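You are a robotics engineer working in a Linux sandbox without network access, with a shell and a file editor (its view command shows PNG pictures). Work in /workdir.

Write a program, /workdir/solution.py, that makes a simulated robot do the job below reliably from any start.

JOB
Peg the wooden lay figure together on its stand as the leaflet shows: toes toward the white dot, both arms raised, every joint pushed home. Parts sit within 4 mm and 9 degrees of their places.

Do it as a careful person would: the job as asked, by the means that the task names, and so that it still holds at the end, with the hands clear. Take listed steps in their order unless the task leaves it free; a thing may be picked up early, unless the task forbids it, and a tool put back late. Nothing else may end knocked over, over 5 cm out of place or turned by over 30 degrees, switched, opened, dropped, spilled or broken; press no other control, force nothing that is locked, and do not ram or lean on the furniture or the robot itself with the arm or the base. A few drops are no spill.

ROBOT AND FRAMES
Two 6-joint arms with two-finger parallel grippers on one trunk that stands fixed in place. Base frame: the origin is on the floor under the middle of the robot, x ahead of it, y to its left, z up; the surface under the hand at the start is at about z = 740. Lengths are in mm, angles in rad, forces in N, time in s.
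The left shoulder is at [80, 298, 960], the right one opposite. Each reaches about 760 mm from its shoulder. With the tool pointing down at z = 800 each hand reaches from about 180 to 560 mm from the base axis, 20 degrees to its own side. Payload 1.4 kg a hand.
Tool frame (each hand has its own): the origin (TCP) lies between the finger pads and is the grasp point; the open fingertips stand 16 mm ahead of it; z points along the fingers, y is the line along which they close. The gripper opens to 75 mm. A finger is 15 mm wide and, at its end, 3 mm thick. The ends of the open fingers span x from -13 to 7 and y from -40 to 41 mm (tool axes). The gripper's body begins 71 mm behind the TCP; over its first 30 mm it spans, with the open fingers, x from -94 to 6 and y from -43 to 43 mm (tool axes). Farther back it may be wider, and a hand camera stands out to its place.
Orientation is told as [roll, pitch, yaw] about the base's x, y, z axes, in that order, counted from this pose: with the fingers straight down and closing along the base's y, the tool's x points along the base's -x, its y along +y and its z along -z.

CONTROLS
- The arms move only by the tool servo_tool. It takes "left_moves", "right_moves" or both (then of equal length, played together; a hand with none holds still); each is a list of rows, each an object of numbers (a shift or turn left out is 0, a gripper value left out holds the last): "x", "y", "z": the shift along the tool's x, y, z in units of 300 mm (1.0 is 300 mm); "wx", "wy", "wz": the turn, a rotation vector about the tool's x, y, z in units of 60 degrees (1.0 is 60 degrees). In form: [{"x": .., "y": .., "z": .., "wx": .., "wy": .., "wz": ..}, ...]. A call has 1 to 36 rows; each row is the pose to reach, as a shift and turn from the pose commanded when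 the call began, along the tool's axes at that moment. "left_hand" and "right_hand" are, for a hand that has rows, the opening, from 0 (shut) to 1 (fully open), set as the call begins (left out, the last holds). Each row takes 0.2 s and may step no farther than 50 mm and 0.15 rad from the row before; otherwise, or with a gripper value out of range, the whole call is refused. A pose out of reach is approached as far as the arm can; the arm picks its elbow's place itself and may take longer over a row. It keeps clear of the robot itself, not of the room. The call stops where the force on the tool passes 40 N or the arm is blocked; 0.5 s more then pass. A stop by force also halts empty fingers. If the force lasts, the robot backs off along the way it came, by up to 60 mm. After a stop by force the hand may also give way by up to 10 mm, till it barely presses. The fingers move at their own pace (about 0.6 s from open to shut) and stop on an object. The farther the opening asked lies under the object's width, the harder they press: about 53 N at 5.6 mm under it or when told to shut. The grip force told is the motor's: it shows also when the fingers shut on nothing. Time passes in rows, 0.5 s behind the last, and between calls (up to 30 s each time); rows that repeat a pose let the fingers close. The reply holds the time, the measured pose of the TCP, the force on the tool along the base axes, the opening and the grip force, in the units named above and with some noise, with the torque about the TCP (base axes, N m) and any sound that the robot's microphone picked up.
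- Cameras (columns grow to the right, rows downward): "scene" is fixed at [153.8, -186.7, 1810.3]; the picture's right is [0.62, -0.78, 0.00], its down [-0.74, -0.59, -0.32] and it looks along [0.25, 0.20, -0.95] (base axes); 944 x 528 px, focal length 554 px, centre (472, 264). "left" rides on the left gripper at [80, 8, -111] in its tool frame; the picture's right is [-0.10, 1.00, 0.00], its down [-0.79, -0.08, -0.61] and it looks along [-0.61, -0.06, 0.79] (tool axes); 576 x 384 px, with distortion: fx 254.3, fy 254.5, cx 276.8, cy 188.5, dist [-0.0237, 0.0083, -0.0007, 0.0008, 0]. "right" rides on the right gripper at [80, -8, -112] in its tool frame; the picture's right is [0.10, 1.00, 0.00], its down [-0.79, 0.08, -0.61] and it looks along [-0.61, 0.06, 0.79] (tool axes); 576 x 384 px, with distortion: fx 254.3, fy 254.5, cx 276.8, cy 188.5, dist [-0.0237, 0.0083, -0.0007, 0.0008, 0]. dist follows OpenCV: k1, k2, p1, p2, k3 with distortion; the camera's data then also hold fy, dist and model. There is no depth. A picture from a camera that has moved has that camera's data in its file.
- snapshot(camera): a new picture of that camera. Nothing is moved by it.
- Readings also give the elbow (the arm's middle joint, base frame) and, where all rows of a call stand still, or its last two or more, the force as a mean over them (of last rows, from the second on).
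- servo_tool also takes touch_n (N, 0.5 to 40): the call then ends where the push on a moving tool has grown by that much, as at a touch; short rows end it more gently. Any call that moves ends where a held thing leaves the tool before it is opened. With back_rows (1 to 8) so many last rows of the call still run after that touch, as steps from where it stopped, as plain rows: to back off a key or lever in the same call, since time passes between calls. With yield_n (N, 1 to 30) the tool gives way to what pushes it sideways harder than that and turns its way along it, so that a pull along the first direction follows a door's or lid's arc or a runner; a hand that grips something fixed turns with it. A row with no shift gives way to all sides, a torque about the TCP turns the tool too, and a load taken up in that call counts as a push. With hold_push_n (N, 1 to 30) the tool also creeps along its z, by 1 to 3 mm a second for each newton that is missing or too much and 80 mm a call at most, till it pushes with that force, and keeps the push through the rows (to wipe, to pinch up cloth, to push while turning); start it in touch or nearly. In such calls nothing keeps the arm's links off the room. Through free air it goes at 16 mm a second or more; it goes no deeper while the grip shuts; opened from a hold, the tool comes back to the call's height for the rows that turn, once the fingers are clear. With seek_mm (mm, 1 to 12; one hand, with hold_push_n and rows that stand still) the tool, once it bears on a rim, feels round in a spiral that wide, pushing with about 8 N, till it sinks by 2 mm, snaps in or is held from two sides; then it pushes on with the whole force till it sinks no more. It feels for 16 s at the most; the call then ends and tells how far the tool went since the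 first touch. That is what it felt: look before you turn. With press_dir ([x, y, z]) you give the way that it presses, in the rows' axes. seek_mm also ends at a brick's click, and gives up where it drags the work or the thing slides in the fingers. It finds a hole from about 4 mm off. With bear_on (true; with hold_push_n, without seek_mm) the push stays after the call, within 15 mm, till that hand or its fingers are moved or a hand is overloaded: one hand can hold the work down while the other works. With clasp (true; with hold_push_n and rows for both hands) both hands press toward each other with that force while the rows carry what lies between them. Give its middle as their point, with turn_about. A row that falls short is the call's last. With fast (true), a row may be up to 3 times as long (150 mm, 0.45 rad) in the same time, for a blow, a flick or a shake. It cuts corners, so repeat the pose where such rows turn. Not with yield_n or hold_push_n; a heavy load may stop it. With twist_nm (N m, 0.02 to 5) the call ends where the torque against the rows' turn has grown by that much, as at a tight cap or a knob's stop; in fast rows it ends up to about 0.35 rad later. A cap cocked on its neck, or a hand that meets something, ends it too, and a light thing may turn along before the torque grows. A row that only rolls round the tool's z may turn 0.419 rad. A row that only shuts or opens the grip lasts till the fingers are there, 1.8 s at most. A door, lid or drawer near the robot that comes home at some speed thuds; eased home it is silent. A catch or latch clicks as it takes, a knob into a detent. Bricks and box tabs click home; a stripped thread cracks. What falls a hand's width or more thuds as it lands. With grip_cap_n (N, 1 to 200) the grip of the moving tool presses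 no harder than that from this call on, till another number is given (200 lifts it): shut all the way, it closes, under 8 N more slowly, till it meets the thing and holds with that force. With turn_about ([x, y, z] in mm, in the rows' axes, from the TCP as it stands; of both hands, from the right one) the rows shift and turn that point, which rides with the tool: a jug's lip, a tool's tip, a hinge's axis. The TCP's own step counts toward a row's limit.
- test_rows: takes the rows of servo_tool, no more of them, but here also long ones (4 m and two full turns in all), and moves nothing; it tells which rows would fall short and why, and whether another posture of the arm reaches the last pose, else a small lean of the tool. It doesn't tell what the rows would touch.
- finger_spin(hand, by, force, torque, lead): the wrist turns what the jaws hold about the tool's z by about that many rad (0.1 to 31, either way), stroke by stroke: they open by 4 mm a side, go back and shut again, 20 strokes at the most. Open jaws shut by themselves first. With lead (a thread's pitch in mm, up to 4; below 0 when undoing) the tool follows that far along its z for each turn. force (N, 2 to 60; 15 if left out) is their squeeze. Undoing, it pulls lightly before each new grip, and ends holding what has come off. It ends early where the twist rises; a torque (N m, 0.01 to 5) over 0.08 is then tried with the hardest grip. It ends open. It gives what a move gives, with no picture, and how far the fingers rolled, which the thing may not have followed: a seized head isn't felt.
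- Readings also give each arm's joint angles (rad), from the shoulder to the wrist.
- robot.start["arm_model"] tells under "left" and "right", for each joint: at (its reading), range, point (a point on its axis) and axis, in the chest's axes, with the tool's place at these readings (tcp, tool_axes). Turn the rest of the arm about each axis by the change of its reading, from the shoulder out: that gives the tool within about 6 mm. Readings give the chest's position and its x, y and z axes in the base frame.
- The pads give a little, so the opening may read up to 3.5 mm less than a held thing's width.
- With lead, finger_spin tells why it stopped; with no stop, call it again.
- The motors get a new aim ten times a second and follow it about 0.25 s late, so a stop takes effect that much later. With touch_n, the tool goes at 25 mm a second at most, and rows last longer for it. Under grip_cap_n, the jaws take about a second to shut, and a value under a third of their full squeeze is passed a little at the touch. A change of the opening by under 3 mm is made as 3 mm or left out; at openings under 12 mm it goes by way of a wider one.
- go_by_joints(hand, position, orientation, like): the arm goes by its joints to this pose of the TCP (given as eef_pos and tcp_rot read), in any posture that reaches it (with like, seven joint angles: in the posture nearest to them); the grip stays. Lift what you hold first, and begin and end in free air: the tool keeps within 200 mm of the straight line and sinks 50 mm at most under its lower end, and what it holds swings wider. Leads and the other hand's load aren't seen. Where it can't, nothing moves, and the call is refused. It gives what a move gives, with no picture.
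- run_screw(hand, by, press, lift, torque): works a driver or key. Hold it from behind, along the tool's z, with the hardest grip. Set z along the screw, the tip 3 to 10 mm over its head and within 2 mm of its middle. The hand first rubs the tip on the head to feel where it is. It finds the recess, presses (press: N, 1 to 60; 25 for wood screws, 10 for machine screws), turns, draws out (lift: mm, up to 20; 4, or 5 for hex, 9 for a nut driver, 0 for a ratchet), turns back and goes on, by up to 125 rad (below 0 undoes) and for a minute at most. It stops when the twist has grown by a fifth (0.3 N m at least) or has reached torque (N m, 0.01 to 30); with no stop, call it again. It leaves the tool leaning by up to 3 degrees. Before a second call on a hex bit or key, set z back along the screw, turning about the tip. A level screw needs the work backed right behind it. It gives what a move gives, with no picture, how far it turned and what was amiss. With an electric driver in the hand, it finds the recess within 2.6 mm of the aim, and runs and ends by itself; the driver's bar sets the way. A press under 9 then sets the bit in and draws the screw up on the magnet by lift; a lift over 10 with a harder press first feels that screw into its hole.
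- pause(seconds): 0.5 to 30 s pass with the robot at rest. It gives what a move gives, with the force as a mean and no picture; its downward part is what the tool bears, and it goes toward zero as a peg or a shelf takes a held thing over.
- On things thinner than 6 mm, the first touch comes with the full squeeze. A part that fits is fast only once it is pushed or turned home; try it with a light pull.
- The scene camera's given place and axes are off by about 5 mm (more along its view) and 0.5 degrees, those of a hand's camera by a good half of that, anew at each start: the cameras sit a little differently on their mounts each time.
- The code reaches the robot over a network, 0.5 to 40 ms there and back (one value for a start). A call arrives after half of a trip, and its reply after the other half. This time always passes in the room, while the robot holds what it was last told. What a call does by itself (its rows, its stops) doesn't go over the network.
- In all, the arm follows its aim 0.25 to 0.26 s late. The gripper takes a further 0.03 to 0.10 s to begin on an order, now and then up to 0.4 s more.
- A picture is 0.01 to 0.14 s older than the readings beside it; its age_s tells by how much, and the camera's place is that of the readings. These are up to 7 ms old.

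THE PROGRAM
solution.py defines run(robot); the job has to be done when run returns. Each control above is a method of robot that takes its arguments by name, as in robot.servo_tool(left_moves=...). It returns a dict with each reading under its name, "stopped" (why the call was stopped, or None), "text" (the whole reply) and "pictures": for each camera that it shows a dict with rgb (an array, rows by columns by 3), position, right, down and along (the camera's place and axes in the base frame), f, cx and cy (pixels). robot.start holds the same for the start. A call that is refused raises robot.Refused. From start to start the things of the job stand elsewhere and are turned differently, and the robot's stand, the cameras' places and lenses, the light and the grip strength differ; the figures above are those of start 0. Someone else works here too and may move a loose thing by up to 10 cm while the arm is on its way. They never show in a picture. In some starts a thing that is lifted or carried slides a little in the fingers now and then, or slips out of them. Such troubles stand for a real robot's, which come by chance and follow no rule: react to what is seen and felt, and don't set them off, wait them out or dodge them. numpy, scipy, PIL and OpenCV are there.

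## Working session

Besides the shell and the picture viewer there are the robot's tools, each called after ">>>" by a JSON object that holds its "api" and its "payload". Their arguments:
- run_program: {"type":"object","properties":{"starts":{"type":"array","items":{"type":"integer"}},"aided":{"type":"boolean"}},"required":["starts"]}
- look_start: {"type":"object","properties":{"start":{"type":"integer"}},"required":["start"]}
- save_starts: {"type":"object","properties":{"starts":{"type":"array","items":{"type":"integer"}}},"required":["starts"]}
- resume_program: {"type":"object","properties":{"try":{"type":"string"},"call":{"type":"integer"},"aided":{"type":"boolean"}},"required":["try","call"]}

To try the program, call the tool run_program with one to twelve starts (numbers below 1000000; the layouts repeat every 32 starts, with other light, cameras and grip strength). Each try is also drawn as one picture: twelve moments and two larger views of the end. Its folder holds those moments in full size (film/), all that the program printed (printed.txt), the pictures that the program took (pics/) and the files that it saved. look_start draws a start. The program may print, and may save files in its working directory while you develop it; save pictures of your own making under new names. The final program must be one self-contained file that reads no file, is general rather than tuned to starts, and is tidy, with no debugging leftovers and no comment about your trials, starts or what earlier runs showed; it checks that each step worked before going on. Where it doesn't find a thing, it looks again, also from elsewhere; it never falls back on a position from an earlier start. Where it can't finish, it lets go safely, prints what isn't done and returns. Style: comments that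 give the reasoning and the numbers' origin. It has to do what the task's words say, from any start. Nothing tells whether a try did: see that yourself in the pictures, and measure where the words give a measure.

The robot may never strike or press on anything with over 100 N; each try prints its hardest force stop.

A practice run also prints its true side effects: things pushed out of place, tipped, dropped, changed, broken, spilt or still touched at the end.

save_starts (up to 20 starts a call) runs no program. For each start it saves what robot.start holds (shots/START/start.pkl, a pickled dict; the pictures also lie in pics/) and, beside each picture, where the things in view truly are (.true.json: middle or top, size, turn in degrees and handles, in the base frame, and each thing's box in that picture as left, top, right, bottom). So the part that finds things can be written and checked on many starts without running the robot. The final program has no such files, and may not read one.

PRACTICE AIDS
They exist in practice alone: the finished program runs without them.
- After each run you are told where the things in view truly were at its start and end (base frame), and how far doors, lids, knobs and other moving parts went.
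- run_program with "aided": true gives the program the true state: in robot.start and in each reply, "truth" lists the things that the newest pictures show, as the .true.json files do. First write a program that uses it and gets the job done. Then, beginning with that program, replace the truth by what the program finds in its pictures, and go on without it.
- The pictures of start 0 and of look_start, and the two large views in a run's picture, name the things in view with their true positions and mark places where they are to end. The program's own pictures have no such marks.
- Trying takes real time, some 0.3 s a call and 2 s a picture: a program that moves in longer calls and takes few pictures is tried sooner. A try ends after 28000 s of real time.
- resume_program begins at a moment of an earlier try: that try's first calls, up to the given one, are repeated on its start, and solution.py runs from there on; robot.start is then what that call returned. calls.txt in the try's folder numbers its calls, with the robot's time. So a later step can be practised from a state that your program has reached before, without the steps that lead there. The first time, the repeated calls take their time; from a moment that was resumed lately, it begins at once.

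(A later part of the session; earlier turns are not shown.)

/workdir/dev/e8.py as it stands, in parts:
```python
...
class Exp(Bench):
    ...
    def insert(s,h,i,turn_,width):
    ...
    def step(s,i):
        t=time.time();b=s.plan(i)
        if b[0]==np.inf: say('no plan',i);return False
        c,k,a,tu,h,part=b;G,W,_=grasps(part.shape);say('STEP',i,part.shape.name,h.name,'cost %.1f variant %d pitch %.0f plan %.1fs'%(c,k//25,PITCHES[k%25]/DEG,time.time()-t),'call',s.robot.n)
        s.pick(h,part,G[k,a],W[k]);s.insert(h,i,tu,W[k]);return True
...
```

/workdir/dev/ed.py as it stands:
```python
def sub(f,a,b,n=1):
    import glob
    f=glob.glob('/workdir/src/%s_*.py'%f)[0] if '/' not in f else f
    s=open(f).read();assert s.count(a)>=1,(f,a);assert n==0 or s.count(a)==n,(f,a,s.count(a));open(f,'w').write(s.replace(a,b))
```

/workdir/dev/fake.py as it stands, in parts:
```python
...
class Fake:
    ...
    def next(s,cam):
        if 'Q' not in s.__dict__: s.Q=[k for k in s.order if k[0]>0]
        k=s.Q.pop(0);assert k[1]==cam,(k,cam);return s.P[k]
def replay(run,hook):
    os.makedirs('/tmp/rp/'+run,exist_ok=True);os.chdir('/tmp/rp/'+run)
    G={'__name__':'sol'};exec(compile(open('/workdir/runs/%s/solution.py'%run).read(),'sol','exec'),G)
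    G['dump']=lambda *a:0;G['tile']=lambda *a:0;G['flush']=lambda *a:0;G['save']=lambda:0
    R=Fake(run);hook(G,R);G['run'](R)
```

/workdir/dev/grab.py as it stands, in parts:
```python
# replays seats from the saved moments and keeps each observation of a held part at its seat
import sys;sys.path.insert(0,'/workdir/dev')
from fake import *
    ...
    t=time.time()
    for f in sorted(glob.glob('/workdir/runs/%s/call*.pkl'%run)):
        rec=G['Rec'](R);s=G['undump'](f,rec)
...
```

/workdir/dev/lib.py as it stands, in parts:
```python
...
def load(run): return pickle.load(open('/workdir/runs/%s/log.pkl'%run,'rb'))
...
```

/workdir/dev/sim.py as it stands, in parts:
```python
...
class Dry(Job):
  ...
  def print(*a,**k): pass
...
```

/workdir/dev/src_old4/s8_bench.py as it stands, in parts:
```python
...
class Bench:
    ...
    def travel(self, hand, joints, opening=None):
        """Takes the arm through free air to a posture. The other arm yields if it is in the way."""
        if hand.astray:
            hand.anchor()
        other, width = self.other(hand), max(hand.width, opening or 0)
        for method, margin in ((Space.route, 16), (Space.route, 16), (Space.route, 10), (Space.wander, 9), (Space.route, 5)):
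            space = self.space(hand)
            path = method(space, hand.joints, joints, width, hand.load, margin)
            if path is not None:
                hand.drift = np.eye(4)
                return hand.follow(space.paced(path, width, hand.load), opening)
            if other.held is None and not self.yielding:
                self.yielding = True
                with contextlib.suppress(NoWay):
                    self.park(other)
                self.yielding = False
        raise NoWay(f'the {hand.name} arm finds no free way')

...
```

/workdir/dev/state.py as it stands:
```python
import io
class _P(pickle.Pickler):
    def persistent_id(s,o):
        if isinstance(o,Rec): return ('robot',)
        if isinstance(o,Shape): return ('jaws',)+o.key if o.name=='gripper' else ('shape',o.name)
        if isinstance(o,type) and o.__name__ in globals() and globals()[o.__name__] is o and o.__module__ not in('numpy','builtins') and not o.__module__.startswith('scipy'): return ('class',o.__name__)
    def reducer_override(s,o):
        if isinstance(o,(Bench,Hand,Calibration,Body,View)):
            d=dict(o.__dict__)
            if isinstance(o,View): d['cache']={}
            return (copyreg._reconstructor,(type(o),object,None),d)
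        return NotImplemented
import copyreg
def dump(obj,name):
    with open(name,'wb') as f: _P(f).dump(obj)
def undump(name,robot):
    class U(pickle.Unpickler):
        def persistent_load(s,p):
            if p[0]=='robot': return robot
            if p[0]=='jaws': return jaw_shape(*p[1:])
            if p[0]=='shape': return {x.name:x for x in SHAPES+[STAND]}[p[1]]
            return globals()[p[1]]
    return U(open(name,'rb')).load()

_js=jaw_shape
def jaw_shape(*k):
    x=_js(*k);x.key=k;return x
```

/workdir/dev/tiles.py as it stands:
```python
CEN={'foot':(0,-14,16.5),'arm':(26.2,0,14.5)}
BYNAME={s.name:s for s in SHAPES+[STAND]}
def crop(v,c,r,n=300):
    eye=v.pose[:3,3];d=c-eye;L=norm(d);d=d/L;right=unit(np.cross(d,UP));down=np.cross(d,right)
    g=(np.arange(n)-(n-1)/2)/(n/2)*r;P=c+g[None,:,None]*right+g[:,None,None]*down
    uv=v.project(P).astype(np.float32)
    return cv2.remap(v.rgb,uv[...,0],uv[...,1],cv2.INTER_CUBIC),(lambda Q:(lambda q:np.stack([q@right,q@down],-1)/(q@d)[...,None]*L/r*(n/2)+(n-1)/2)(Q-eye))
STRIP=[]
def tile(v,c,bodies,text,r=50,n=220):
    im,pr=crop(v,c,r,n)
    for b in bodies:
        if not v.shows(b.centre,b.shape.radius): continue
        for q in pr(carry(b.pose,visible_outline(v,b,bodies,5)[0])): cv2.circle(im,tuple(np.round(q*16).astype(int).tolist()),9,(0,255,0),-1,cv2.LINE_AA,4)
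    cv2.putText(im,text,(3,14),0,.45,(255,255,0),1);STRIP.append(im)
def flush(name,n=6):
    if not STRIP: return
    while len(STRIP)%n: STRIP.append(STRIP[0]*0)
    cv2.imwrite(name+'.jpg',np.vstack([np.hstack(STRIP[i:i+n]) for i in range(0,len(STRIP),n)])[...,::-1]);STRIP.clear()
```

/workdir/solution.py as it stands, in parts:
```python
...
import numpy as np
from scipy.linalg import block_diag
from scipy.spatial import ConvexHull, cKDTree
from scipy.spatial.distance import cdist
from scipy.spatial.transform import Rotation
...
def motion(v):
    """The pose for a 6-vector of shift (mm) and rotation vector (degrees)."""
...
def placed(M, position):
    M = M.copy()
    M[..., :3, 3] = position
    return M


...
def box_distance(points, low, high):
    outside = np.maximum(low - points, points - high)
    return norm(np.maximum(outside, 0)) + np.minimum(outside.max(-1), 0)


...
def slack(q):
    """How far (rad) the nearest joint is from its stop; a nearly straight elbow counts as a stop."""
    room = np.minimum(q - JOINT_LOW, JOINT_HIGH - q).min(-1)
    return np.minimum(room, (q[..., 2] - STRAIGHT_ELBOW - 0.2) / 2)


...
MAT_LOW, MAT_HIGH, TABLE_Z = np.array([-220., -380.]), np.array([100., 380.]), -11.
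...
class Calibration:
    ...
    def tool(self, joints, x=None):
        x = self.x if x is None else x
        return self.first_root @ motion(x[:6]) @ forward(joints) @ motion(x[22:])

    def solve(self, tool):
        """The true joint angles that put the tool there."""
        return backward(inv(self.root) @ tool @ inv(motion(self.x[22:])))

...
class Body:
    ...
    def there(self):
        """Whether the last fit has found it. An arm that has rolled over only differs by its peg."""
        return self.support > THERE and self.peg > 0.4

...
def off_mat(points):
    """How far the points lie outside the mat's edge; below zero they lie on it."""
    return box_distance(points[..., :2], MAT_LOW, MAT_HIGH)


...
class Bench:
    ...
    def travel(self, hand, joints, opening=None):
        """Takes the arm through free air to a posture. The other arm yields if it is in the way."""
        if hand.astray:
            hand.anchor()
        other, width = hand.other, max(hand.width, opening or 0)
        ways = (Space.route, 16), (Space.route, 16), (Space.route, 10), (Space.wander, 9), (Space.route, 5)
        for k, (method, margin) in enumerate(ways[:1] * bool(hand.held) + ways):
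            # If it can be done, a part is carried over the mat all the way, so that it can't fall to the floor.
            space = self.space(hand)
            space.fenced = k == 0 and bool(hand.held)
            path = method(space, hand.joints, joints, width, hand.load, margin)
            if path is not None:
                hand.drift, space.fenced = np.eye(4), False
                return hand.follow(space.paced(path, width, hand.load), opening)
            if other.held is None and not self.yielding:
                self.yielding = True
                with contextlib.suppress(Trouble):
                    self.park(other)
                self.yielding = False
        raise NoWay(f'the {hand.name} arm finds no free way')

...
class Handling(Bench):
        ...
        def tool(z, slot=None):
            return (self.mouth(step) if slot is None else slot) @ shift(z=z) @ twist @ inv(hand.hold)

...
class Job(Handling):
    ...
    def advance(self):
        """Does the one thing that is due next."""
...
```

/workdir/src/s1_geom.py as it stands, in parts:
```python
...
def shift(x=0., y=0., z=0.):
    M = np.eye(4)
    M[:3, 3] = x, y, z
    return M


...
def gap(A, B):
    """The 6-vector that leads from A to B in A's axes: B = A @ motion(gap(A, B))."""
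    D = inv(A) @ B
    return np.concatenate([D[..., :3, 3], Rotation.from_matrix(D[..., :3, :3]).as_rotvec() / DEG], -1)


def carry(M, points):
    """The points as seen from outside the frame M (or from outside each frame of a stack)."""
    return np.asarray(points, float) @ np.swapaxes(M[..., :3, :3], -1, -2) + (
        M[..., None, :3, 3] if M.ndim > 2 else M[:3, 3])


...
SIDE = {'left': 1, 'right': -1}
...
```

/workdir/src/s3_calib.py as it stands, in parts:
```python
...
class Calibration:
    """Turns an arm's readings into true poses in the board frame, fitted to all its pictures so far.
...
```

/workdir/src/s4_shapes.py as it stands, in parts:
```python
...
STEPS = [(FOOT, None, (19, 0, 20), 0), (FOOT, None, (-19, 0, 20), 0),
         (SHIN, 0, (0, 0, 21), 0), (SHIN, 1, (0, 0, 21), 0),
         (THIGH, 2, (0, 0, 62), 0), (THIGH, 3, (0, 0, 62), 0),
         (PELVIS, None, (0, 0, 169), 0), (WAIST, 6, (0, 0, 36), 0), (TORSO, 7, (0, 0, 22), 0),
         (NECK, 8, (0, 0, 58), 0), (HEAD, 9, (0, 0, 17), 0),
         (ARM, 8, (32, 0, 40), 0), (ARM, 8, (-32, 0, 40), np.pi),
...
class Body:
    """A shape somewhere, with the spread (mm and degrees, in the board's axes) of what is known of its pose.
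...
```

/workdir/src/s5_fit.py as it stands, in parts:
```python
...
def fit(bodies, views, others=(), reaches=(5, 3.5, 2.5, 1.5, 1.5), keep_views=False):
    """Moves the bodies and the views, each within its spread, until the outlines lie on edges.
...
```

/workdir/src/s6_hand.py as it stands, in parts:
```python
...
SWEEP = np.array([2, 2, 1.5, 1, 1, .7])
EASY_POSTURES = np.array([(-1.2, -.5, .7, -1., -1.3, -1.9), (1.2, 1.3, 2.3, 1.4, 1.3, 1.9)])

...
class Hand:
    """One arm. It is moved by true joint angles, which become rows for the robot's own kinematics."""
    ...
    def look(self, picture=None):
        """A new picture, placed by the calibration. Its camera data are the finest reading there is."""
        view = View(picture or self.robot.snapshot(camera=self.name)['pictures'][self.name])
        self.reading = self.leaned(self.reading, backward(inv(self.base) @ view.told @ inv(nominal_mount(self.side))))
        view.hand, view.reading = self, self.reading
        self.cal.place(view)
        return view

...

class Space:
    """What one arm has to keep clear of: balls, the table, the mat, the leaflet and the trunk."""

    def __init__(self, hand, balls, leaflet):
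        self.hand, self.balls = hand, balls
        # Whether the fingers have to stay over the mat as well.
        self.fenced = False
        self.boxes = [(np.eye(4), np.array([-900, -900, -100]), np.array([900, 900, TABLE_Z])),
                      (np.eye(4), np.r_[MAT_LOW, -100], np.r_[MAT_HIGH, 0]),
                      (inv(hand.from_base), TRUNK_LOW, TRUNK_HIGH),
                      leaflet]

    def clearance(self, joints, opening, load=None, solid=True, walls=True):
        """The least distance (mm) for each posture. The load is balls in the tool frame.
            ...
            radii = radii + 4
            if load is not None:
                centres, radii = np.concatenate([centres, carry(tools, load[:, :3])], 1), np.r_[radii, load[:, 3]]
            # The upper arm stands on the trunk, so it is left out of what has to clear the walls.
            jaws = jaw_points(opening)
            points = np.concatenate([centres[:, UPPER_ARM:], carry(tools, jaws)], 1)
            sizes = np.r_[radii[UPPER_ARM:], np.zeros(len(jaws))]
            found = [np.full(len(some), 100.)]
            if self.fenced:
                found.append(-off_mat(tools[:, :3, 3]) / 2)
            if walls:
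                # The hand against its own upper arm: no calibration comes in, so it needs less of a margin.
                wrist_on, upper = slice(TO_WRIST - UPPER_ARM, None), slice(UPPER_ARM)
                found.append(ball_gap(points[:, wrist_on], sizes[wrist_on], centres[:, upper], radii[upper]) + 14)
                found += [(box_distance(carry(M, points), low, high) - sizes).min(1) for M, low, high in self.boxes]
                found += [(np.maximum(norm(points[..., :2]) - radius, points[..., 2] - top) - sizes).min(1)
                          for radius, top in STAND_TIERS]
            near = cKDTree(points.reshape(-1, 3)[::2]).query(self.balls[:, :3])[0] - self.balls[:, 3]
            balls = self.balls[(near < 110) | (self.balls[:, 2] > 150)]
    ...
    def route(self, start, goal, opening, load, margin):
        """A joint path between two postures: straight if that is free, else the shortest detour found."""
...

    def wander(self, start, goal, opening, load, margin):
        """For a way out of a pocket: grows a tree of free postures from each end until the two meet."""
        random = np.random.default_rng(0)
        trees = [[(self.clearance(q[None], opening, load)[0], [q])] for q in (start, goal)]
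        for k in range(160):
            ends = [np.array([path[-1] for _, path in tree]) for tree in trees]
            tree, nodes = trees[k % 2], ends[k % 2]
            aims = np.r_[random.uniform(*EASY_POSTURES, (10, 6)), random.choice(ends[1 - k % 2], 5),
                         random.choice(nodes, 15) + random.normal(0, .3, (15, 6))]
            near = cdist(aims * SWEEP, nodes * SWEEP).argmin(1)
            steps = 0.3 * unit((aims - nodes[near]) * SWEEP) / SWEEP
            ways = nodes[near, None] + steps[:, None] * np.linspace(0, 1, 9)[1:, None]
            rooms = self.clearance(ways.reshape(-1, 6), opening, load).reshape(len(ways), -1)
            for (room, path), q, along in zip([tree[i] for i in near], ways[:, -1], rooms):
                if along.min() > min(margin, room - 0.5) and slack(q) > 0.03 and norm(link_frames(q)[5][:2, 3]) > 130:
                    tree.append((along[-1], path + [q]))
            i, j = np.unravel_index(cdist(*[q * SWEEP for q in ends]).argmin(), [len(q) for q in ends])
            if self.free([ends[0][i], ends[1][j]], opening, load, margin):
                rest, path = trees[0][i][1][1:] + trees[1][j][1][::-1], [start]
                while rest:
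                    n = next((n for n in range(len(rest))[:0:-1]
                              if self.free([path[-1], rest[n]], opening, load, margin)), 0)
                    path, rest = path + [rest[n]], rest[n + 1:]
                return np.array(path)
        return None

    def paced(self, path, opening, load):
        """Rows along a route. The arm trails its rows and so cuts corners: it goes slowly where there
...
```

```bash
cd /workdir && python3 - <<'E'
exec(open('dev/ed.py').read())
sub('s0','from scipy.linalg import block_diag\n','from scipy.linalg import block_diag\nfrom scipy.sparse.csgraph import dijkstra\n')
sub('s6','''        # Whether the fingers have to stay over the mat as well.
        self.fenced = False
''','')
sub('s6','''            if self.fenced:
                found.append(-off_mat(tools[:, :3, 3]) / 2)
''','')
sub('s6','''    def wander(self''','''    def haul(self, start, goal, opening, load, margin):
        """The route for a held part: it keeps low and away from the table's edge where it can. Postures
        around both ends and over the mat make a road map, from which blocked roads are struck one by one."""
        cal, random = self.hand.cal, np.random.default_rng(0)
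        ends = cal.tool(np.array([start, goal]))
        tools = cal.tool(start + np.outer(random.choice([0, .5, 1], 150), goal - start))
        around = np.repeat(ends, 75, 0) @ motion(random.normal((0, 0, -30, 0, 0, 0), (45, 45, 45, 0, 0, 0), (150, 6)))
        places = random.uniform((-150, -220, 120), (20, 220, max(ends[:, 2, 3].max(), 150)), (150, 3))
        nodes = cal.solve(random.permutation(np.r_[around, placed(tools, places)]))
        nodes = nodes[(slack(nodes) > 0.03) & (cal.tool(nodes)[:, 2, 3] > min(ends[0, 2, 3], 120))]
        nodes = np.r_[[start, goal], nodes[self.clearance(nodes, opening, load) > margin + 4][:60]]
        between = np.array([(1 - t) * nodes[:, None] + t * nodes for t in (.1, .3, .5, .7, .9)])
        # A road costs by its length and its peril, and each corner as much as 0.3 rad of safe road.
        costs = cdist(nodes * SWEEP, nodes * SWEEP) * (0.1 + peril(cal.tool(between)[..., :3, 3]).mean(0)) + 0.03
        free = functools.cache(lambda *road: self.free(nodes[list(road)], opening, load, margin))
        for _ in range(200):
            onward, path = dijkstra(costs, indices=1, return_predecessors=True)[1], [0]
            while path[-1] not in (1, NO_NODE):
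                path.append(onward[path[-1]])
            if path[-1] == NO_NODE:
                break
            blocked = next((road for road in itertools.pairwise(path) if not free(*road)), None)
            if blocked is None:
                return nodes[path]
            costs[blocked] = costs[blocked[::-1]] = np.inf
        return None

    def wander(self''')
sub('s6','''class Space:
''','''def peril(points):
    """Roughly the chance that a part is lost if it falls from there. It bounces by a quarter of its
    height on average; the table ends 40 mm beyond the mat, and the arms' reach 140 mm behind it."""
    inside = -box_distance(points[..., :2], MAT_LOW - 40, MAT_HIGH + (140, 40))
    return np.exp(-np.maximum(inside, 0) / (12 + 0.25 * np.maximum(points[..., 2], 0)))


class Space:
''')
sub('s6','''EASY_POSTURES =''','''# How scipy marks a node that no road leads to.
NO_NODE = -9999
EASY_POSTURES =''') if False else None
s=open('src/s6_hand.py').read()
s=s.replace('''            while path[-1] not in (1, NO_NODE):
                path.append(onward[path[-1]])
            if path[-1] == NO_NODE:
                break
''','''            if onward[0] < 0:
                break
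            while path[-1] != 1:
                path.append(onward[path[-1]])
''');open('src/s6_hand.py','w').write(s)
sub('s8','''        for k, (method, margin) in enumerate(ways[:1] * bool(hand.held) + ways):
            # If it can be done, a part is carried over the mat all the way, so that it can't fall to the floor.
            space = self.space(hand)
            space.fenced = k == 0 and bool(hand.held)
''','''        for method, margin in ((Space.haul, 16),) * 2 * bool(hand.held) + ways:
            space = self.space(hand)
''')
sub('s8','''hand.drift, space.fenced = np.eye(4), False''','''hand.drift = np.eye(4)''')
E
grep -n "fenced" src/*.py; cat > dev/haul.py <<'E'
import sys;sys.path.insert(0,'/workdir/dev')
from fake import *
import time,re
src=open('/workdir/src/s6_hand.py').read()
for run in sys.argv[1:]:
    os.makedirs('/tmp/rp/'+run,exist_ok=True);os.chdir('/tmp/rp/'+run)
    G={'__name__':'sol'};exec(compile(open('/workdir/runs/%s/solution.py'%run).read(),'sol','exec'),G)
    dump=G['dump'];G['dump']=lambda *a:0;G['tile']=lambda *a:0;G['flush']=lambda *a:0
    R=Fake(run);out=[];old=G['Aid'].travel
    class Stop(Exception): pass
    def travel(s,hand,joints,opening=None):
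        if hand.held:
            sp=s.space(hand);sp2=s.space(hand,alone=True)
            out.append(dict(run=run,n=s.robot.n,name=hand.held.shape.name,cal=G['copy'].deepcopy(hand.cal),side=hand.name,from_base=hand.from_base,balls=sp.balls,alone=sp2.balls,leaflet=s.leaflet,start=hand.joints,goal=joints,width=hand.width,load=hand.load))
            raise Stop
        return old(s,hand,joints,opening)
    G['Aid'].travel=travel
    t=time.time()
    for f in sorted(glob.glob('/workdir/runs/%s/call*.pkl'%run)):
        rec=G['Rec'](R);s=G['undump'](f,rec)
        if len(s.seated)==17: continue
        l,r=s.hands;l.other,r.other=r,l
        R.k=rec.n=s.n;R.Q=[k for k in R.order if k[0]>0][sum(e['kind']=='snapshot' for e in R.L[:s.n+1]):]
        try: s.advance()
        except Stop: pass
        except Exception as e: print(run,f[-8:],repr(e)[:80],flush=True)
    for o in out: o['cal']=o['cal'].__dict__
    pickle.dump(out,open('/tmp/rp/%s.haul'%run,'wb'));print(run,len(out),time.time()-t,flush=True)
E
cat /tmp/g1.txt /tmp/g2.txt
```

```text
035_start23 0503.pkl Trouble('the arm does not show in its place')
035_start23 25 56.90837550163269
```

```bash
cd /workdir && python3 dev/haul.py 035_start22 035_start24 035_start26 2>&1 | tail; cat /tmp/g1.txt /tmp/g2.txt; sed -n 91,135p src/s6_hand.py
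```

```text
035_start22 21 189.30279636383057
035_start24 20 101.7292332649231
035_start26 23 77.57517433166504
035_start22 28 127.6068663597107
035_start24 0728.pkl Trouble('the hand does not show in its place')
035_start24 23 87.19499635696411
035_start26 0315.pkl Slipped('the torso has left the left hand')
035_start26 0415.pkl Slipped('the head has left the right hand')
035_start26 0456.pkl Trouble('the head does not find its peg')
035_start26 41 135.22911286354065
033_start17 0605.pkl NoWay('the right arm does not reach')
033_start17 0620.pkl NoWay('the right arm does not reach')
033_start17 0701.pkl Slipped('the arm has left the right hand')
035_start23 0503.pkl Trouble('the arm does not show in its place')
035_start23 25 56.90837550163269
035_start25 31 76.91214060783386
033_start18 29 71.90028738975525
033_start19 29 142.25158405303955
class Hand:
    """One arm. It is moved by true joint angles, which become rows for the robot's own kinematics."""

    def __init__(self, robot, name):
        self.robot, self.name, self.side = robot, name, SIDE[name]
        self.cal = Calibration(self.side)
        first_joint = robot.start['arm_model'][name]['point'][0]
        self.base = shift(*np.round(robot.start['chest position']) + [first_joint[0], first_joint[1], 0])
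        self.command = self.told_pose(robot.start)
        self.reading = np.r_[backward(inv(self.base) @ self.command), np.zeros(6)]
        # How far each joint stops short of its command, going down and going up; learnt while moving.
        self.friction = np.tile(np.array([.2, .25, .25, .6, .55, .6]) * DEG, (2, 1))
        self.other, self.astray, self.lens = None, False, View(robot.start['pictures'][name])
        # The part in the fingers, its pose in the tool frame, and whether it is only roughly pinched.
        self.held, self.hold, self.rough = None, None, False
        # What pictures have shown the calibration to miss in this posture, in the tool frame.
        self.drift = np.eye(4)
        # The tool pose that the hand is making for, and those at which something has gone wrong.
        self.aim, self.failed = None, []
        self.note(robot.start)

    def told_pose(self, reply):
        M = shift(*reply[self.name + '_eef_pos'])
        M[:3, :3] = Rotation.from_euler('xyz', reply[self.name + '_tcp_rot']).as_matrix() @ np.diag([-1, 1, -1])
        return M

    def leaned(self, reading, q):
        """The reading after the motors have gone to q: they cross their play before the links follow."""
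        return np.r_[q, np.clip(reading[6:] + (q - reading[:6]) / self.cal.play, -1, 1)]

    def note(self, reply):
        a, s = reply[self.name + '_joint angles'], -self.side
        q = np.array([s * a[0], a[1], a[3], a[4], s * (a[5] - np.pi / 2), s * a[6]])
        by_pose = backward(inv(self.base) @ self.told_pose(reply))
        self.reading = self.leaned(self.reading, (q + by_pose) / 2 if abs(q - by_pose).max() < 0.005 else q)
        self.angles = list(a)
        self.width = reply[self.name + '_grip_width']
        self.squeeze = reply[self.name + '_finger_force']

    @property
    def joints(self):
        return self.cal.joints(self.reading)

    @property
    def pose(self):
```

```bash
cd /workdir && pkill -f grab.py; cat > dev/haul2.py <<'E'
import os;os.environ['OPENBLAS_NUM_THREADS']='1'
import glob,pickle,time,sys
exec(''.join(open(f).read() for f in sorted(glob.glob('/workdir/src/s*.py'))))
O={};exec(''.join(open(f).read() for f in sorted(glob.glob('/workdir/dev/src_old9/s*.py'))),O)
D=[o for f in sorted(glob.glob('/tmp/rp/*.haul')) for o in pickle.load(open(f,'rb'))]
def mk(o):
    h=Hand.__new__(type('H',(Hand,),{'from_base':o['from_base']}));h.side=SIDE[o['side']];h.cal=Calibration(h.side);h.cal.__dict__.update(o['cal']);return h
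# the same carries, and the same with the figure's other side as their origin
tot=[]
for o in D[int(sys.argv[1])::2]:
    h=mk(o);a=(o['start'],o['goal'],o['width'],o['load'],16)
    old=O['Space'](h,o['alone'],o['leaflet']);old.fenced=True;t0=time.time();p0=old.route(*a)
    if p0 is None: old.fenced=False;p0=old.route(*a)
    t1=time.time();sp=Space(h,o['alone'],o['leaflet']);p1=sp.haul(*a);t2=time.time()
    def ev(p):
        if p is None: return (np.nan,)*3
        r=sp.paced(p,o['width'],o['load']);x=peril(h.cal.tool(r)[:,:3,3]);return len(r),x.mean(),x.sum()
    e0,e1=ev(p0),ev(p1);tot.append(e0+e1)
    print(o['name'][:4],o['side'][0],h.cal.tool(o['start'])[:3,3].round(),h.cal.tool(o['goal'])[:3,3].round(),'old %s %.0f %.3f %.1f'%(None if p0 is None else len(p0),*e0),'new %s %.0f %.3f %.1f'%(None if p1 is None else len(p1),*e1),'cpu %.1f %.1f'%(t1-t0,t2-t1))
print(np.nanmean(tot,0).round(3))
E
python3 dev/haul2.py 0 > /tmp/h0.txt 2>&1 & python3 dev/haul2.py 1 > /tmp/h1.txt 2>&1; wait; cat /tmp/h0.txt /tmp/h1.txt
```

```text
foot r [-186. -344.   72.] [ -1. -37.  81.] old 3 21 0.015 0.3 new 3 18 0.016 0.3 cpu 0.1 0.1
foot l [-102.  310.   70.] [-6. 38. 81.] old 3 15 0.004 0.1 new 3 17 0.004 0.1 cpu 0.1 0.2
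shin l [  6. 167.  90.] [ -2.  36. 121.] old 3 28 0.003 0.1 new 3 37 0.002 0.1 cpu 0.1 0.1
thig l [ 67. 162.  75.] [ -2.  36. 169.] old 3 26 0.012 0.3 new 3 21 0.008 0.2 cpu 0.1 0.1
pelv l [ -7. 167.  56.] [ -1.   7. 223.] old 3 18 0.023 0.4 new 3 17 0.025 0.4 cpu 0.1 0.3
tors l [ -5. 369.  67.] [ -1.   6. 286.] old 3 17 0.055 0.9 new 3 19 0.050 1.0 cpu 0.1 0.2
head l [ -42. -147.   58.] [ -6.   1. 350.] old 4 18 0.061 1.1 new 3 14 0.058 0.8 cpu 0.2 0.2
arm l [-37. 240.  56.] [ -3.  50. 316.] old 3 26 0.033 0.9 new 3 25 0.029 0.7 cpu 0.1 0.1
fore r [-199.  248.   72.] [ -7. -84. 349.] old 4 27 0.135 3.6 new 4 25 0.128 3.2 cpu 0.2 0.8
hand l [-182.  155.   59.] [ -9.  87. 379.] old 3 24 0.079 1.9 new 3 24 0.081 1.9 cpu 0.1 0.5
hand r [-108. -157.   58.] [ -7. -85. 377.] old 4 22 0.075 1.6 new 4 23 0.050 1.1 cpu 0.1 0.6
foot l [-10. 402.  51.] [-113.   85.   62.] old 2 22 0.019 0.4 new 2 22 0.019 0.4 cpu 0.0 0.1
foot l [-128.   -0.   71.] [-4. 42. 82.] old 3 13 0.014 0.2 new 3 14 0.005 0.1 cpu 0.1 0.1
shin l [-196.  189.   67.] [ -1.  33. 100.] old 3 13 0.025 0.3 new 3 13 0.017 0.2 cpu 0.1 0.1
thig l [-102.  245.   74.] [  0.  36. 167.] old 2 9 0.006 0.1 new 2 9 0.006 0.1 cpu 0.0 0.1
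wais l [-103.  -92.   72.] [-100. -181.   71.] old 3 18 0.006 0.1 new 3 20 0.002 0.0 cpu 0.1 0.1
tors l [ 34. 136.  80.] [  1.   7. 291.] old 3 16 0.048 0.8 new 3 17 0.048 0.8 cpu 0.1 0.2
head r [-147. -340.   57.] [ -5.  -2. 352.] old 3 22 0.056 1.2 new 3 22 0.056 1.2 cpu 0.1 0.1
arm l [-137.  188.   55.] [ -2. 106. 314.] old 3 16 0.036 0.6 new 3 15 0.031 0.5 cpu 0.1 0.1
fore l [-180.  364.   73.] [ -3.  91. 351.] old 4 19 0.095 1.8 new 4 23 0.083 1.9 cpu 0.1 0.3
hand r [  -7. -207.   53.] [ -7. -85. 377.] old 4 38 0.096 3.6 new 4 29 0.054 1.6 cpu 0.2 0.5
foot l [-206.  167.   57.] [  7. 177.  57.] old 2 15 0.015 0.2 new 2 15 0.015 0.2 cpu 0.0 0.1
shin r [ -34. -156.   89.] [ -0. -36. 121.] old 2 9 0.002 0.0 new 2 9 0.002 0.0 cpu 0.0 0.1
thig l [-66. 337.  76.] [ -0.  35. 169.] old 2 13 0.016 0.2 new 2 13 0.016 0.2 cpu 0.0 0.1
pelv r [-106.   57.   56.] [ -0.  -7. 223.] old 3 18 0.050 0.9 new 4 16 0.031 0.5 cpu 0.2 0.4
tors l [123. 254.  58.] [  0.   4. 287.] old 4 24 0.047 1.1 new 3 20 0.045 0.9 cpu 0.3 0.4
neck l [-74. 226.  57.] [ -7.   2. 334.] old 3 16 0.057 0.9 new 3 15 0.048 0.7 cpu 0.1 0.2
head r [  36. -142.   59.] [-10.   1. 355.] old 4 36 0.073 2.6 new 4 39 0.042 1.7 cpu 0.4 0.6
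head r [  -3. -292.   58.] [ -4.  -3. 351.] old 3 18 0.065 1.2 new 3 16 0.067 1.1 cpu 0.1 0.2
arm l [ 25. 251.  66.] [ -7. -91. 328.] old 5 27 0.097 2.6 new 6 31 0.030 0.9 cpu 0.5 0.9
fore l [-102.  -40.   74.] [ -2.  89. 350.] old 4 19 0.099 1.9 new 4 21 0.068 1.4 cpu 0.2 0.4
hand l [-167.  264.   60.] [-180.    0.   61.] old 3 23 0.090 2.1 new None nan nan nan cpu 0.2 0.8
[20.188  0.047  1.067 19.968  0.037  0.783]
foot l [-163.  143.   59.] [-95. 305.  58.] old 2 23 0.009 0.2 new 2 23 0.009 0.2 cpu 0.0 0.1
shin r [  46. -111.   87.] [ -1. -34. 120.] old 2 5 0.003 0.0 new 2 5 0.003 0.0 cpu 0.0 0.1
thig r [  16. -328.   73.] [ -3. -34. 167.] old 2 14 0.010 0.1 new 2 14 0.010 0.1 cpu 0.0 0.1
pelv l [-237.  177.   49.] [ -0. 164.  55.] old 2 19 0.035 0.7 new 3 21 0.033 0.7 cpu 0.0 0.1
wais l [-161. -296.   70.] [ -4.   1. 272.] old 3 18 0.047 0.8 new 3 20 0.038 0.8 cpu 0.1 0.1
neck l [-185.  319.   56.] [ -6.   3. 333.] old 3 20 0.077 1.5 new 4 28 0.045 1.3 cpu 0.1 0.3
arm r [ -75. -313.   54.] [ -4. -49. 314.] old 2 14 0.042 0.6 new 2 14 0.042 0.6 cpu 0.0 0.1
fore l [-200. -279.   74.] [ -4.  91. 352.] old 4 24 0.133 3.2 new 4 23 0.094 2.2 cpu 0.1 1.0
hand l [-116.   92.   61.] [-178.  150.   61.] old 3 21 0.014 0.3 new 3 19 0.021 0.4 cpu 0.1 0.1
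hand r [-191. -135.   59.] [-104. -151.   60.] old 2 19 0.019 0.4 new 2 19 0.019 0.4 cpu 0.0 0.1
foot r [ -93. -279.   71.] [ -4. -39.  80.] old 3 14 0.002 0.0 new 3 13 0.002 0.0 cpu 0.1 0.1
foot l [-122.   85.   70.] [-132.   -6.   70.] old 2 8 0.010 0.1 new 2 8 0.010 0.1 cpu 0.0 0.1
shin r [  41. -249.   69.] [ -2. -36. 102.] old 2 11 0.001 0.0 new 2 11 0.001 0.0 cpu 0.0 0.1
thig r [-190. -262.   73.] [ -2. -34. 167.] old 2 12 0.020 0.2 new 2 12 0.020 0.2 cpu 0.0 0.1
pelv r [-209.   29.   56.] [ -6.   1. 223.] old 3 16 0.045 0.7 new 4 22 0.020 0.4 cpu 0.1 0.2
wais l [-101. -179.   72.] [  1.  14. 268.] old 3 25 0.048 1.2 new 3 25 0.029 0.7 cpu 0.1 0.2
neck l [-202.  120.   56.] [ -7.   3. 332.] old 3 17 0.074 1.3 new 3 18 0.059 1.1 cpu 0.1 0.3
arm r [-181.  -90.   53.] [ -3. -50. 314.] old 3 17 0.039 0.7 new 3 18 0.041 0.7 cpu 0.1 0.2
fore l [-173. -212.   72.] [ -5. -82. 348.] old 3 15 0.085 1.3 new 3 14 0.089 1.2 cpu 0.1 0.2
hand l [-92. 358.  58.] [ -6.  86. 379.] old 4 18 0.119 2.1 new 4 24 0.058 1.4 cpu 0.2 0.3
foot r [ -91. -176.   70.] [ -0. -38.  82.] old 3 30 0.010 0.3 new 3 36 0.002 0.1 cpu 0.1 0.1
foot l [ -2. 181.  71.] [ 0. 38. 80.] old 3 17 0.001 0.0 new 3 18 0.001 0.0 cpu 0.1 0.1
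shin l [134. 337.  77.] [ -1.  34. 120.] old 3 21 0.038 0.8 new 3 17 0.017 0.3 cpu 0.1 0.3
thig r [  55. -315.   74.] [ -1. -33. 168.] old 3 12 0.023 0.3 new 3 13 0.020 0.3 cpu 0.1 0.1
wais r [ -60. -105.   71.] [-10.   0. 270.] old 4 32 0.041 1.3 new 3 27 0.020 0.5 cpu 0.2 0.1
tors l [113. 203.  65.] [-10.   3. 319.] old 4 30 0.061 1.8 new 4 31 0.049 1.5 cpu 0.4 0.4
head r [  33. -268.   57.] [ -5.  -1. 352.] old 4 22 0.059 1.3 new 3 17 0.077 1.3 cpu 0.1 0.2
head r [ -7.   3. 366.] [  -5. -291.   62.] old 4 22 0.075 1.7 new 3 21 0.057 1.2 cpu 0.3 0.2
arm l [-210.  -59.   52.] [ -3.  50. 313.] old 3 23 0.086 2.0 new 5 28 0.067 1.9 cpu 0.1 0.6
fore l [-157.  110.   71.] [ -3. -80. 348.] old 4 23 0.100 2.3 new 4 22 0.091 2.0 cpu 0.1 0.8
hand r [-166. -210.   57.] [ -7. -86. 376.] old 3 26 0.098 2.6 new 3 27 0.049 1.3 cpu 0.3 0.2
hand l [-182.    7.   56.] [ -7.  86. 376.] old 3 23 0.114 2.6 new 4 23 0.107 2.5 cpu 0.3 0.5
[19.094  0.048  1.012 19.719  0.037  0.793]
```

```bash
cd /workdir && python3 - <<'E'
exec(open('dev/ed.py').read())
s=open('src/s6_hand.py').read()
a=s.index("        ends = cal.tool(np.array([start, goal]))\n        tools = cal.tool(start + np.outer");b=s.index("        nodes = np.r_[[start, goal], nodes[self.clearance")
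s=s[:a]+'''        shares = random.choice([0, .5, 1, 1], 600)
        tools = cal.tool(start + np.outer(shares, goal - start))
        places = carry(tools, random.normal((0, 0, -20), 45, (len(tools), 1, 3)))[:, 0]
        # Of each three, one stays near an end or the middle, one lies below there, and one before the stand.
        places[1::3, 2] -= random.random(200) * np.maximum(places[1::3, 2] - 120, 0)
        places[2::3] = random.uniform((-150, -220, 120), (0, 220, 200), (200, 3))
        nodes = cal.solve(placed(tools, places))
        nodes = nodes[(slack(nodes) > 0.03) & (places[:, 2] > min(tools[:, 2, 3].min(), 120))]
'''+s[b:]
s=s.replace("(0.1 + peril(cal.tool(between)[..., :3, 3]).mean(0)) + 0.03","(0.04 + peril(cal.tool(between)[..., :3, 3]).mean(0)) + 0.012").replace("margin + 4][:60]]","margin + 4][:80]]")
open('src/s6_hand.py','w').write(s)
E
python3 dev/haul2.py 0 > /tmp/h0.txt 2>&1 & python3 dev/haul2.py 1 > /tmp/h1.txt 2>&1; wait; cat /tmp/h0.txt /tmp/h1.txt | grep -E "^(hand|fore|head|arm|\[)|None|Error"
```

```text
head l [ -42. -147.   58.] [ -6.   1. 350.] old 4 18 0.061 1.1 new 4 17 0.059 1.0 cpu 0.2 0.6
arm l [-37. 240.  56.] [ -3.  50. 316.] old 3 26 0.033 0.9 new 3 26 0.031 0.8 cpu 0.1 0.3
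fore r [-199.  248.   72.] [ -7. -84. 349.] old 4 27 0.135 3.6 new None nan nan nan cpu 0.2 1.9
hand l [-182.  155.   59.] [ -9.  87. 379.] old 3 24 0.079 1.9 new 4 27 0.056 1.5 cpu 0.1 0.8
hand r [-108. -157.   58.] [ -7. -85. 377.] old 4 22 0.075 1.6 new None nan nan nan cpu 0.1 1.4
head r [-147. -340.   57.] [ -5.  -2. 352.] old 3 22 0.056 1.2 new 3 21 0.054 1.1 cpu 0.1 0.9
arm l [-137.  188.   55.] [ -2. 106. 314.] old 3 16 0.036 0.6 new 4 19 0.028 0.5 cpu 0.1 0.5
fore l [-180.  364.   73.] [ -3.  91. 351.] old 4 19 0.095 1.8 new 4 20 0.056 1.1 cpu 0.1 0.3
hand r [  -7. -207.   53.] [ -7. -85. 377.] old 4 38 0.096 3.6 new 3 32 0.056 1.8 cpu 0.2 1.2
head r [  36. -142.   59.] [-10.   1. 355.] old 4 36 0.073 2.6 new 4 34 0.043 1.5 cpu 0.4 0.8
head r [  -3. -292.   58.] [ -4.  -3. 351.] old 3 18 0.065 1.2 new 4 20 0.048 1.0 cpu 0.1 0.6
arm l [ 25. 251.  66.] [ -7. -91. 328.] old 5 27 0.097 2.6 new None nan nan nan cpu 0.5 0.8
fore l [-102.  -40.   74.] [ -2.  89. 350.] old 4 19 0.099 1.9 new None nan nan nan cpu 0.2 1.2
hand l [-167.  264.   60.] [-180.    0.   61.] old 3 23 0.090 2.1 new 3 30 0.040 1.2 cpu 0.2 0.5
[20.188  0.047  1.067 20.357  0.027  0.608]
arm r [ -75. -313.   54.] [ -4. -49. 314.] old 2 14 0.042 0.6 new 2 14 0.042 0.6 cpu 0.0 0.3
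fore l [-200. -279.   74.] [ -4.  91. 352.] old 4 24 0.133 3.2 new None nan nan nan cpu 0.2 1.0
hand l [-116.   92.   61.] [-178.  150.   61.] old 3 21 0.014 0.3 new 3 19 0.034 0.6 cpu 0.1 0.1
hand r [-191. -135.   59.] [-104. -151.   60.] old 2 19 0.019 0.4 new 2 19 0.019 0.4 cpu 0.0 0.1
arm r [-181.  -90.   53.] [ -3. -50. 314.] old 3 17 0.039 0.7 new 4 18 0.031 0.5 cpu 0.1 0.4
fore l [-173. -212.   72.] [ -5. -82. 348.] old 3 15 0.085 1.3 new 3 16 0.076 1.2 cpu 0.1 0.7
hand l [-92. 358.  58.] [ -6.  86. 379.] old 4 18 0.119 2.1 new 4 23 0.055 1.3 cpu 0.2 0.6
head r [  33. -268.   57.] [ -5.  -1. 352.] old 4 22 0.059 1.3 new 4 24 0.061 1.5 cpu 0.1 0.4
head r [ -7.   3. 366.] [  -5. -291.   62.] old 4 22 0.075 1.7 new 4 25 0.040 1.0 cpu 0.3 0.6
arm l [-210.  -59.   52.] [ -3.  50. 313.] old 3 23 0.086 2.0 new None nan nan nan cpu 0.1 0.9
fore l [-157.  110.   71.] [ -3. -80. 348.] old 4 23 0.100 2.3 new None nan nan nan cpu 0.1 1.0
hand r [-166. -210.   57.] [ -7. -86. 376.] old 3 26 0.098 2.6 new 5 34 0.045 1.5 cpu 0.3 1.3
hand l [-182.    7.   56.] [ -7.  86. 376.] old 3 23 0.114 2.6 new 4 32 0.038 1.2 cpu 0.3 1.3
[19.094  0.048  1.012 19.828  0.029  0.607]
```

```bash
cd /workdir && sed -i 's/        for _ in range(200):\r\?$/        for _ in range(1000):/' src/s6_hand.py && grep -n "range(1000)" src/s6_hand.py; python3 dev/haul2.py 0 > /tmp/h0.txt 2>&1 & cd /workdir; python3 dev/haul2.py 1 > /tmp/h1.txt 2>&1; wait; cat /tmp/h0.txt /tmp/h1.txt | grep -E "^(fore|\[)|^hand.*37[0-9]\.|^arm.*(328|313)|None|Error"
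```

```text
396:        for _ in range(1000):
fore r [-199.  248.   72.] [ -7. -84. 349.] old 4 27 0.135 3.6 new 5 33 0.074 2.4 cpu 0.2 2.0
hand l [-182.  155.   59.] [ -9.  87. 379.] old 3 24 0.079 1.9 new 4 27 0.056 1.5 cpu 0.1 0.9
hand r [-108. -157.   58.] [ -7. -85. 377.] old 4 22 0.075 1.6 new 4 27 0.060 1.6 cpu 0.1 2.6
fore l [-180.  364.   73.] [ -3.  91. 351.] old 4 19 0.095 1.8 new 4 20 0.056 1.1 cpu 0.1 0.3
hand r [  -7. -207.   53.] [ -7. -85. 377.] old 4 38 0.096 3.6 new 3 32 0.056 1.8 cpu 0.2 1.2
arm l [ 25. 251.  66.] [ -7. -91. 328.] old 5 27 0.097 2.6 new 5 29 0.052 1.5 cpu 0.5 3.6
fore l [-102.  -40.   74.] [ -2.  89. 350.] old 4 19 0.099 1.9 new 5 27 0.037 1.0 cpu 0.2 1.3
[20.188  0.047  1.067 21.438  0.031  0.737]
arm r [ -75. -313.   54.] [ -4. -49. 314.] old 2 14 0.042 0.6 new 2 14 0.042 0.6 cpu 0.0 0.3
fore l [-200. -279.   74.] [ -4.  91. 352.] old 4 24 0.133 3.2 new 3 24 0.102 2.4 cpu 0.2 2.6
fore l [-173. -212.   72.] [ -5. -82. 348.] old 3 15 0.085 1.3 new 3 16 0.076 1.2 cpu 0.1 0.6
hand l [-92. 358.  58.] [ -6.  86. 379.] old 4 18 0.119 2.1 new 4 23 0.055 1.3 cpu 0.2 0.6
arm l [-210.  -59.   52.] [ -3.  50. 313.] old 3 23 0.086 2.0 new 5 31 0.054 1.7 cpu 0.1 2.7
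fore l [-157.  110.   71.] [ -3. -80. 348.] old 4 23 0.100 2.3 new 4 23 0.078 1.8 cpu 0.1 2.6
hand r [-166. -210.   57.] [ -7. -86. 376.] old 3 26 0.098 2.6 new 5 34 0.045 1.5 cpu 0.3 1.2
hand l [-182.    7.   56.] [ -7.  86. 376.] old 3 23 0.114 2.6 new 4 32 0.038 1.2 cpu 0.3 1.3
[19.094  0.048  1.012 20.406  0.033  0.734]
```

```bash
cd /workdir && ls -la /tmp/rp/*.obs; cat > dev/sunk.py <<'E'
import os;os.environ['OPENBLAS_NUM_THREADS']='1'
import glob,pickle,time,sys
exec(''.join(open(f).read() for f in sorted(glob.glob('/workdir/src/s*.py'))))
SHAPES=list(dict.fromkeys(step[0] for step in STEPS))
class Rec: pass
exec(open('/workdir/dev/state.py').read());exec(open('/workdir/dev/tiles.py').read())
np.set_printoptions(precision=2,suppress=True,linewidth=170)
D=[o for f in sorted(glob.glob('/tmp/rp/*.obs')) for o in undump(f,None)]
def hyp(o,sinks=(0,3,6,9,12,15)):
    part,base,views=o['part'],o['base'],o['views'];rest=[part]+o['others'];out=[]
    for d in sinks:
        g=Body(base.shape,shift(z=-d)@base.pose,(2,2,1.5,3,3,1.5))
        fit([g],views,rest,(5,3,1.5,1.5))
        j=carry(g.pose,STEPS[o['step']][2])
        out.append((gap(placed(base.pose,j),part.pose)[2],g.support,g.points,g.peg))
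    return np.array(out)
if __name__=='__main__':
  for o in D[int(sys.argv[1])::2]:
    if o['step']<13: continue
    H=hyp(o);print(o['run'][-2:],o['n'],o['step'],'z %.1f'%o['z'],'%.2f'%o['base'].support,'|',*['%.1f:%.2f'%tuple(h[:2]) for h in H])
E
python3 dev/sunk.py 0 | head -60
```

```text
-rw-r--r-- 1 agent agent 38676981 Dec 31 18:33 /tmp/rp/033_start18.obs
-rw-r--r-- 1 agent agent 38680154 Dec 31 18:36 /tmp/rp/033_start19.obs
-rw-r--r-- 1 agent agent 37343179 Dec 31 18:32 /tmp/rp/035_start22.obs
-rw-r--r-- 1 agent agent 33350451 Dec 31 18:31 /tmp/rp/035_start23.obs
-rw-r--r-- 1 agent agent 30679835 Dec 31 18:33 /tmp/rp/035_start24.obs
-rw-r--r-- 1 agent agent 41347959 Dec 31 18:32 /tmp/rp/035_start25.obs
-rw-r--r-- 1 agent agent 54678861 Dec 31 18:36 /tmp/rp/035_start26.obs
18 692 13 z 0.4 0.95 | 0.3:0.95 0.2:0.62 7.0:0.19 9.1:0.20 12.4:0.10 15.7:0.13
18 721 14 z 0.2 0.96 | 0.2:0.96 0.2:0.94 7.5:0.28 10.4:0.41 12.0:0.34 15.2:0.19
18 746 16 z -0.1 0.92 | 0.5:0.95 0.9:0.95 3.9:0.74 9.3:0.46 11.5:0.38 14.7:0.35
18 752 16 z 0.7 0.95 | 0.8:0.95 1.3:0.91 5.8:0.50 10.0:0.42 11.8:0.37 15.4:0.30
18 812 15 z -3.3 0.74 | -0.8:0.83 0.5:0.91 1.1:0.90 4.7:0.54 8.8:0.39 11.3:0.34
19 712 13 z 8.1 0.93 | 8.1:0.95 8.5:0.41 13.6:0.19 16.7:0.15 20.3:0.12 23.6:0.17
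19 740 14 z 7.5 0.95 | 7.6:0.95 7.6:0.95 13.8:0.38 16.2:0.31 17.8:0.17 23.6:0.19
19 770 16 z 11.6 0.93 | 12.2:0.95 12.4:0.95 16.8:0.70 21.0:0.47 23.6:0.42 26.1:0.27
19 783 16 z 0.6 0.95 | 0.8:0.95 1.3:0.93 5.4:0.63 9.7:0.50 11.8:0.42 15.2:0.33
19 815 15 z 5.6 0.95 | 5.5:0.95 6.2:0.87 9.9:0.62 14.6:0.38 17.2:0.30 19.6:0.30
22 598 14 z 1.5 0.90 | 1.6:0.93 1.6:0.92 8.5:0.34 10.5:0.31 13.1:0.21 16.2:0.24
22 624 13 z 0.1 0.96 | 0.1:0.96 0.2:0.96 6.3:0.21 8.5:0.17 12.8:0.23 15.6:0.22
22 670 16 z 0.4 0.95 | 0.7:0.95 1.2:0.95 4.9:0.68 9.6:0.44 11.9:0.43 14.8:0.30
22 716 15 z 5.6 0.91 | 5.6:0.91 5.9:0.88 9.9:0.68 14.7:0.41 16.8:0.33 19.8:0.33
23 617 14 z -0.2 0.94 | -0.2:0.92 -0.2:0.92 5.9:0.38 8.5:0.27 10.4:0.14 15.0:0.14
23 643 13 z 0.7 0.94 | 0.7:0.93 0.7:0.92 6.8:0.23 9.4:0.36 12.2:0.14 15.1:0.16
23 677 16 z 7.0 0.93 | 6.9:0.93 7.9:0.87 12.1:0.71 15.8:0.42 19.2:0.30 21.8:0.25
23 683 16 z -0.5 0.87 | 0.1:0.90 1.0:0.88 3.9:0.71 9.2:0.37 11.2:0.41 14.2:0.31
23 709 15 z -0.5 0.92 | 0.7:0.93 1.2:0.95 3.3:0.76 8.4:0.47 11.4:0.43 14.0:0.35
24 689 13 z 4.8 0.92 | 4.8:0.92 6.1:0.20 11.1:0.28 13.8:0.16 16.2:0.19 20.0:0.19
24 721 14 z 6.6 0.96 | 6.6:0.96 6.6:0.96 13.2:0.41 14.7:0.39 17.6:0.24 21.9:0.19
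24 748 16 z 5.7 0.96 | 5.6:0.96 6.0:0.93 10.7:0.59 14.5:0.46 17.2:0.37 19.8:0.30
24 797 15 z 3.1 0.91 | 3.1:0.90 4.2:0.81 7.4:0.61 11.2:0.40 14.5:0.25 17.6:0.22
25 623 13 z 0.1 0.93 | 0.2:0.96 0.3:0.96 5.2:0.19 9.7:0.22 11.8:0.16 15.6:0.27
25 629 13 z 2.2 0.96 | 2.1:0.95 2.2:0.96 8.0:0.30 12.2:0.21 14.0:0.22 17.8:0.23
25 672 14 z 10.1 0.95 | 10.2:0.93 10.3:0.94 15.6:0.38 19.6:0.23 23.2:0.34 24.9:0.34
25 705 14 z 6.3 0.96 | 6.3:0.96 6.3:0.96 12.8:0.40 14.3:0.24 18.9:0.21 21.9:0.17
25 733 15 z 7.5 0.94 | 7.6:0.94 8.3:0.91 11.9:0.71 15.5:0.43 19.3:0.33 22.1:0.29
25 739 15 z 1.8 0.93 | 1.7:0.94 2.2:0.89 5.5:0.64 11.4:0.39 13.4:0.30 17.0:0.26
25 745 15 z 1.1 0.94 | 1.0:0.95 1.5:0.92 5.3:0.63 10.9:0.39 12.8:0.30 16.2:0.28
25 783 16 z 0.4 0.95 | 0.5:0.95 1.1:0.93 4.8:0.64 9.9:0.46 11.6:0.44 15.7:0.36
25 795 16 z -0.0 0.93 | 0.4:0.95 1.1:0.94 4.5:0.67 9.4:0.44 11.6:0.43 15.5:0.35
26 750 13 z 6.4 0.95 | 6.4:0.95 6.5:0.91 12.4:0.24 15.3:0.27 17.5:0.15 21.6:0.14
26 756 13 z 0.1 0.96 | 0.1:0.96 0.1:0.89 6.7:0.30 8.9:0.26 11.7:0.16 15.5:0.13
26 781 14 z 0.7 0.94 | 0.8:0.94 0.8:0.93 8.0:0.25 9.8:0.33 11.5:0.27 16.0:0.23
26 812 15 z 9.4 0.93 | 9.4:0.93 9.9:0.89 13.9:0.66 17.9:0.41 21.0:0.30 23.9:0.25
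26 829 15 z 1.1 0.88 | 1.3:0.87 2.3:0.84 6.1:0.58 9.9:0.46 12.3:0.34 15.5:0.28
26 878 16 z 6.8 0.95 | 6.7:0.95 7.3:0.95 12.0:0.69 15.9:0.51 18.5:0.41 21.3:0.35
26 884 16 z 0.4 0.95 | 0.4:0.95 1.1:0.92 5.2:0.63 9.5:0.48 11.6:0.42 14.9:0.33
```

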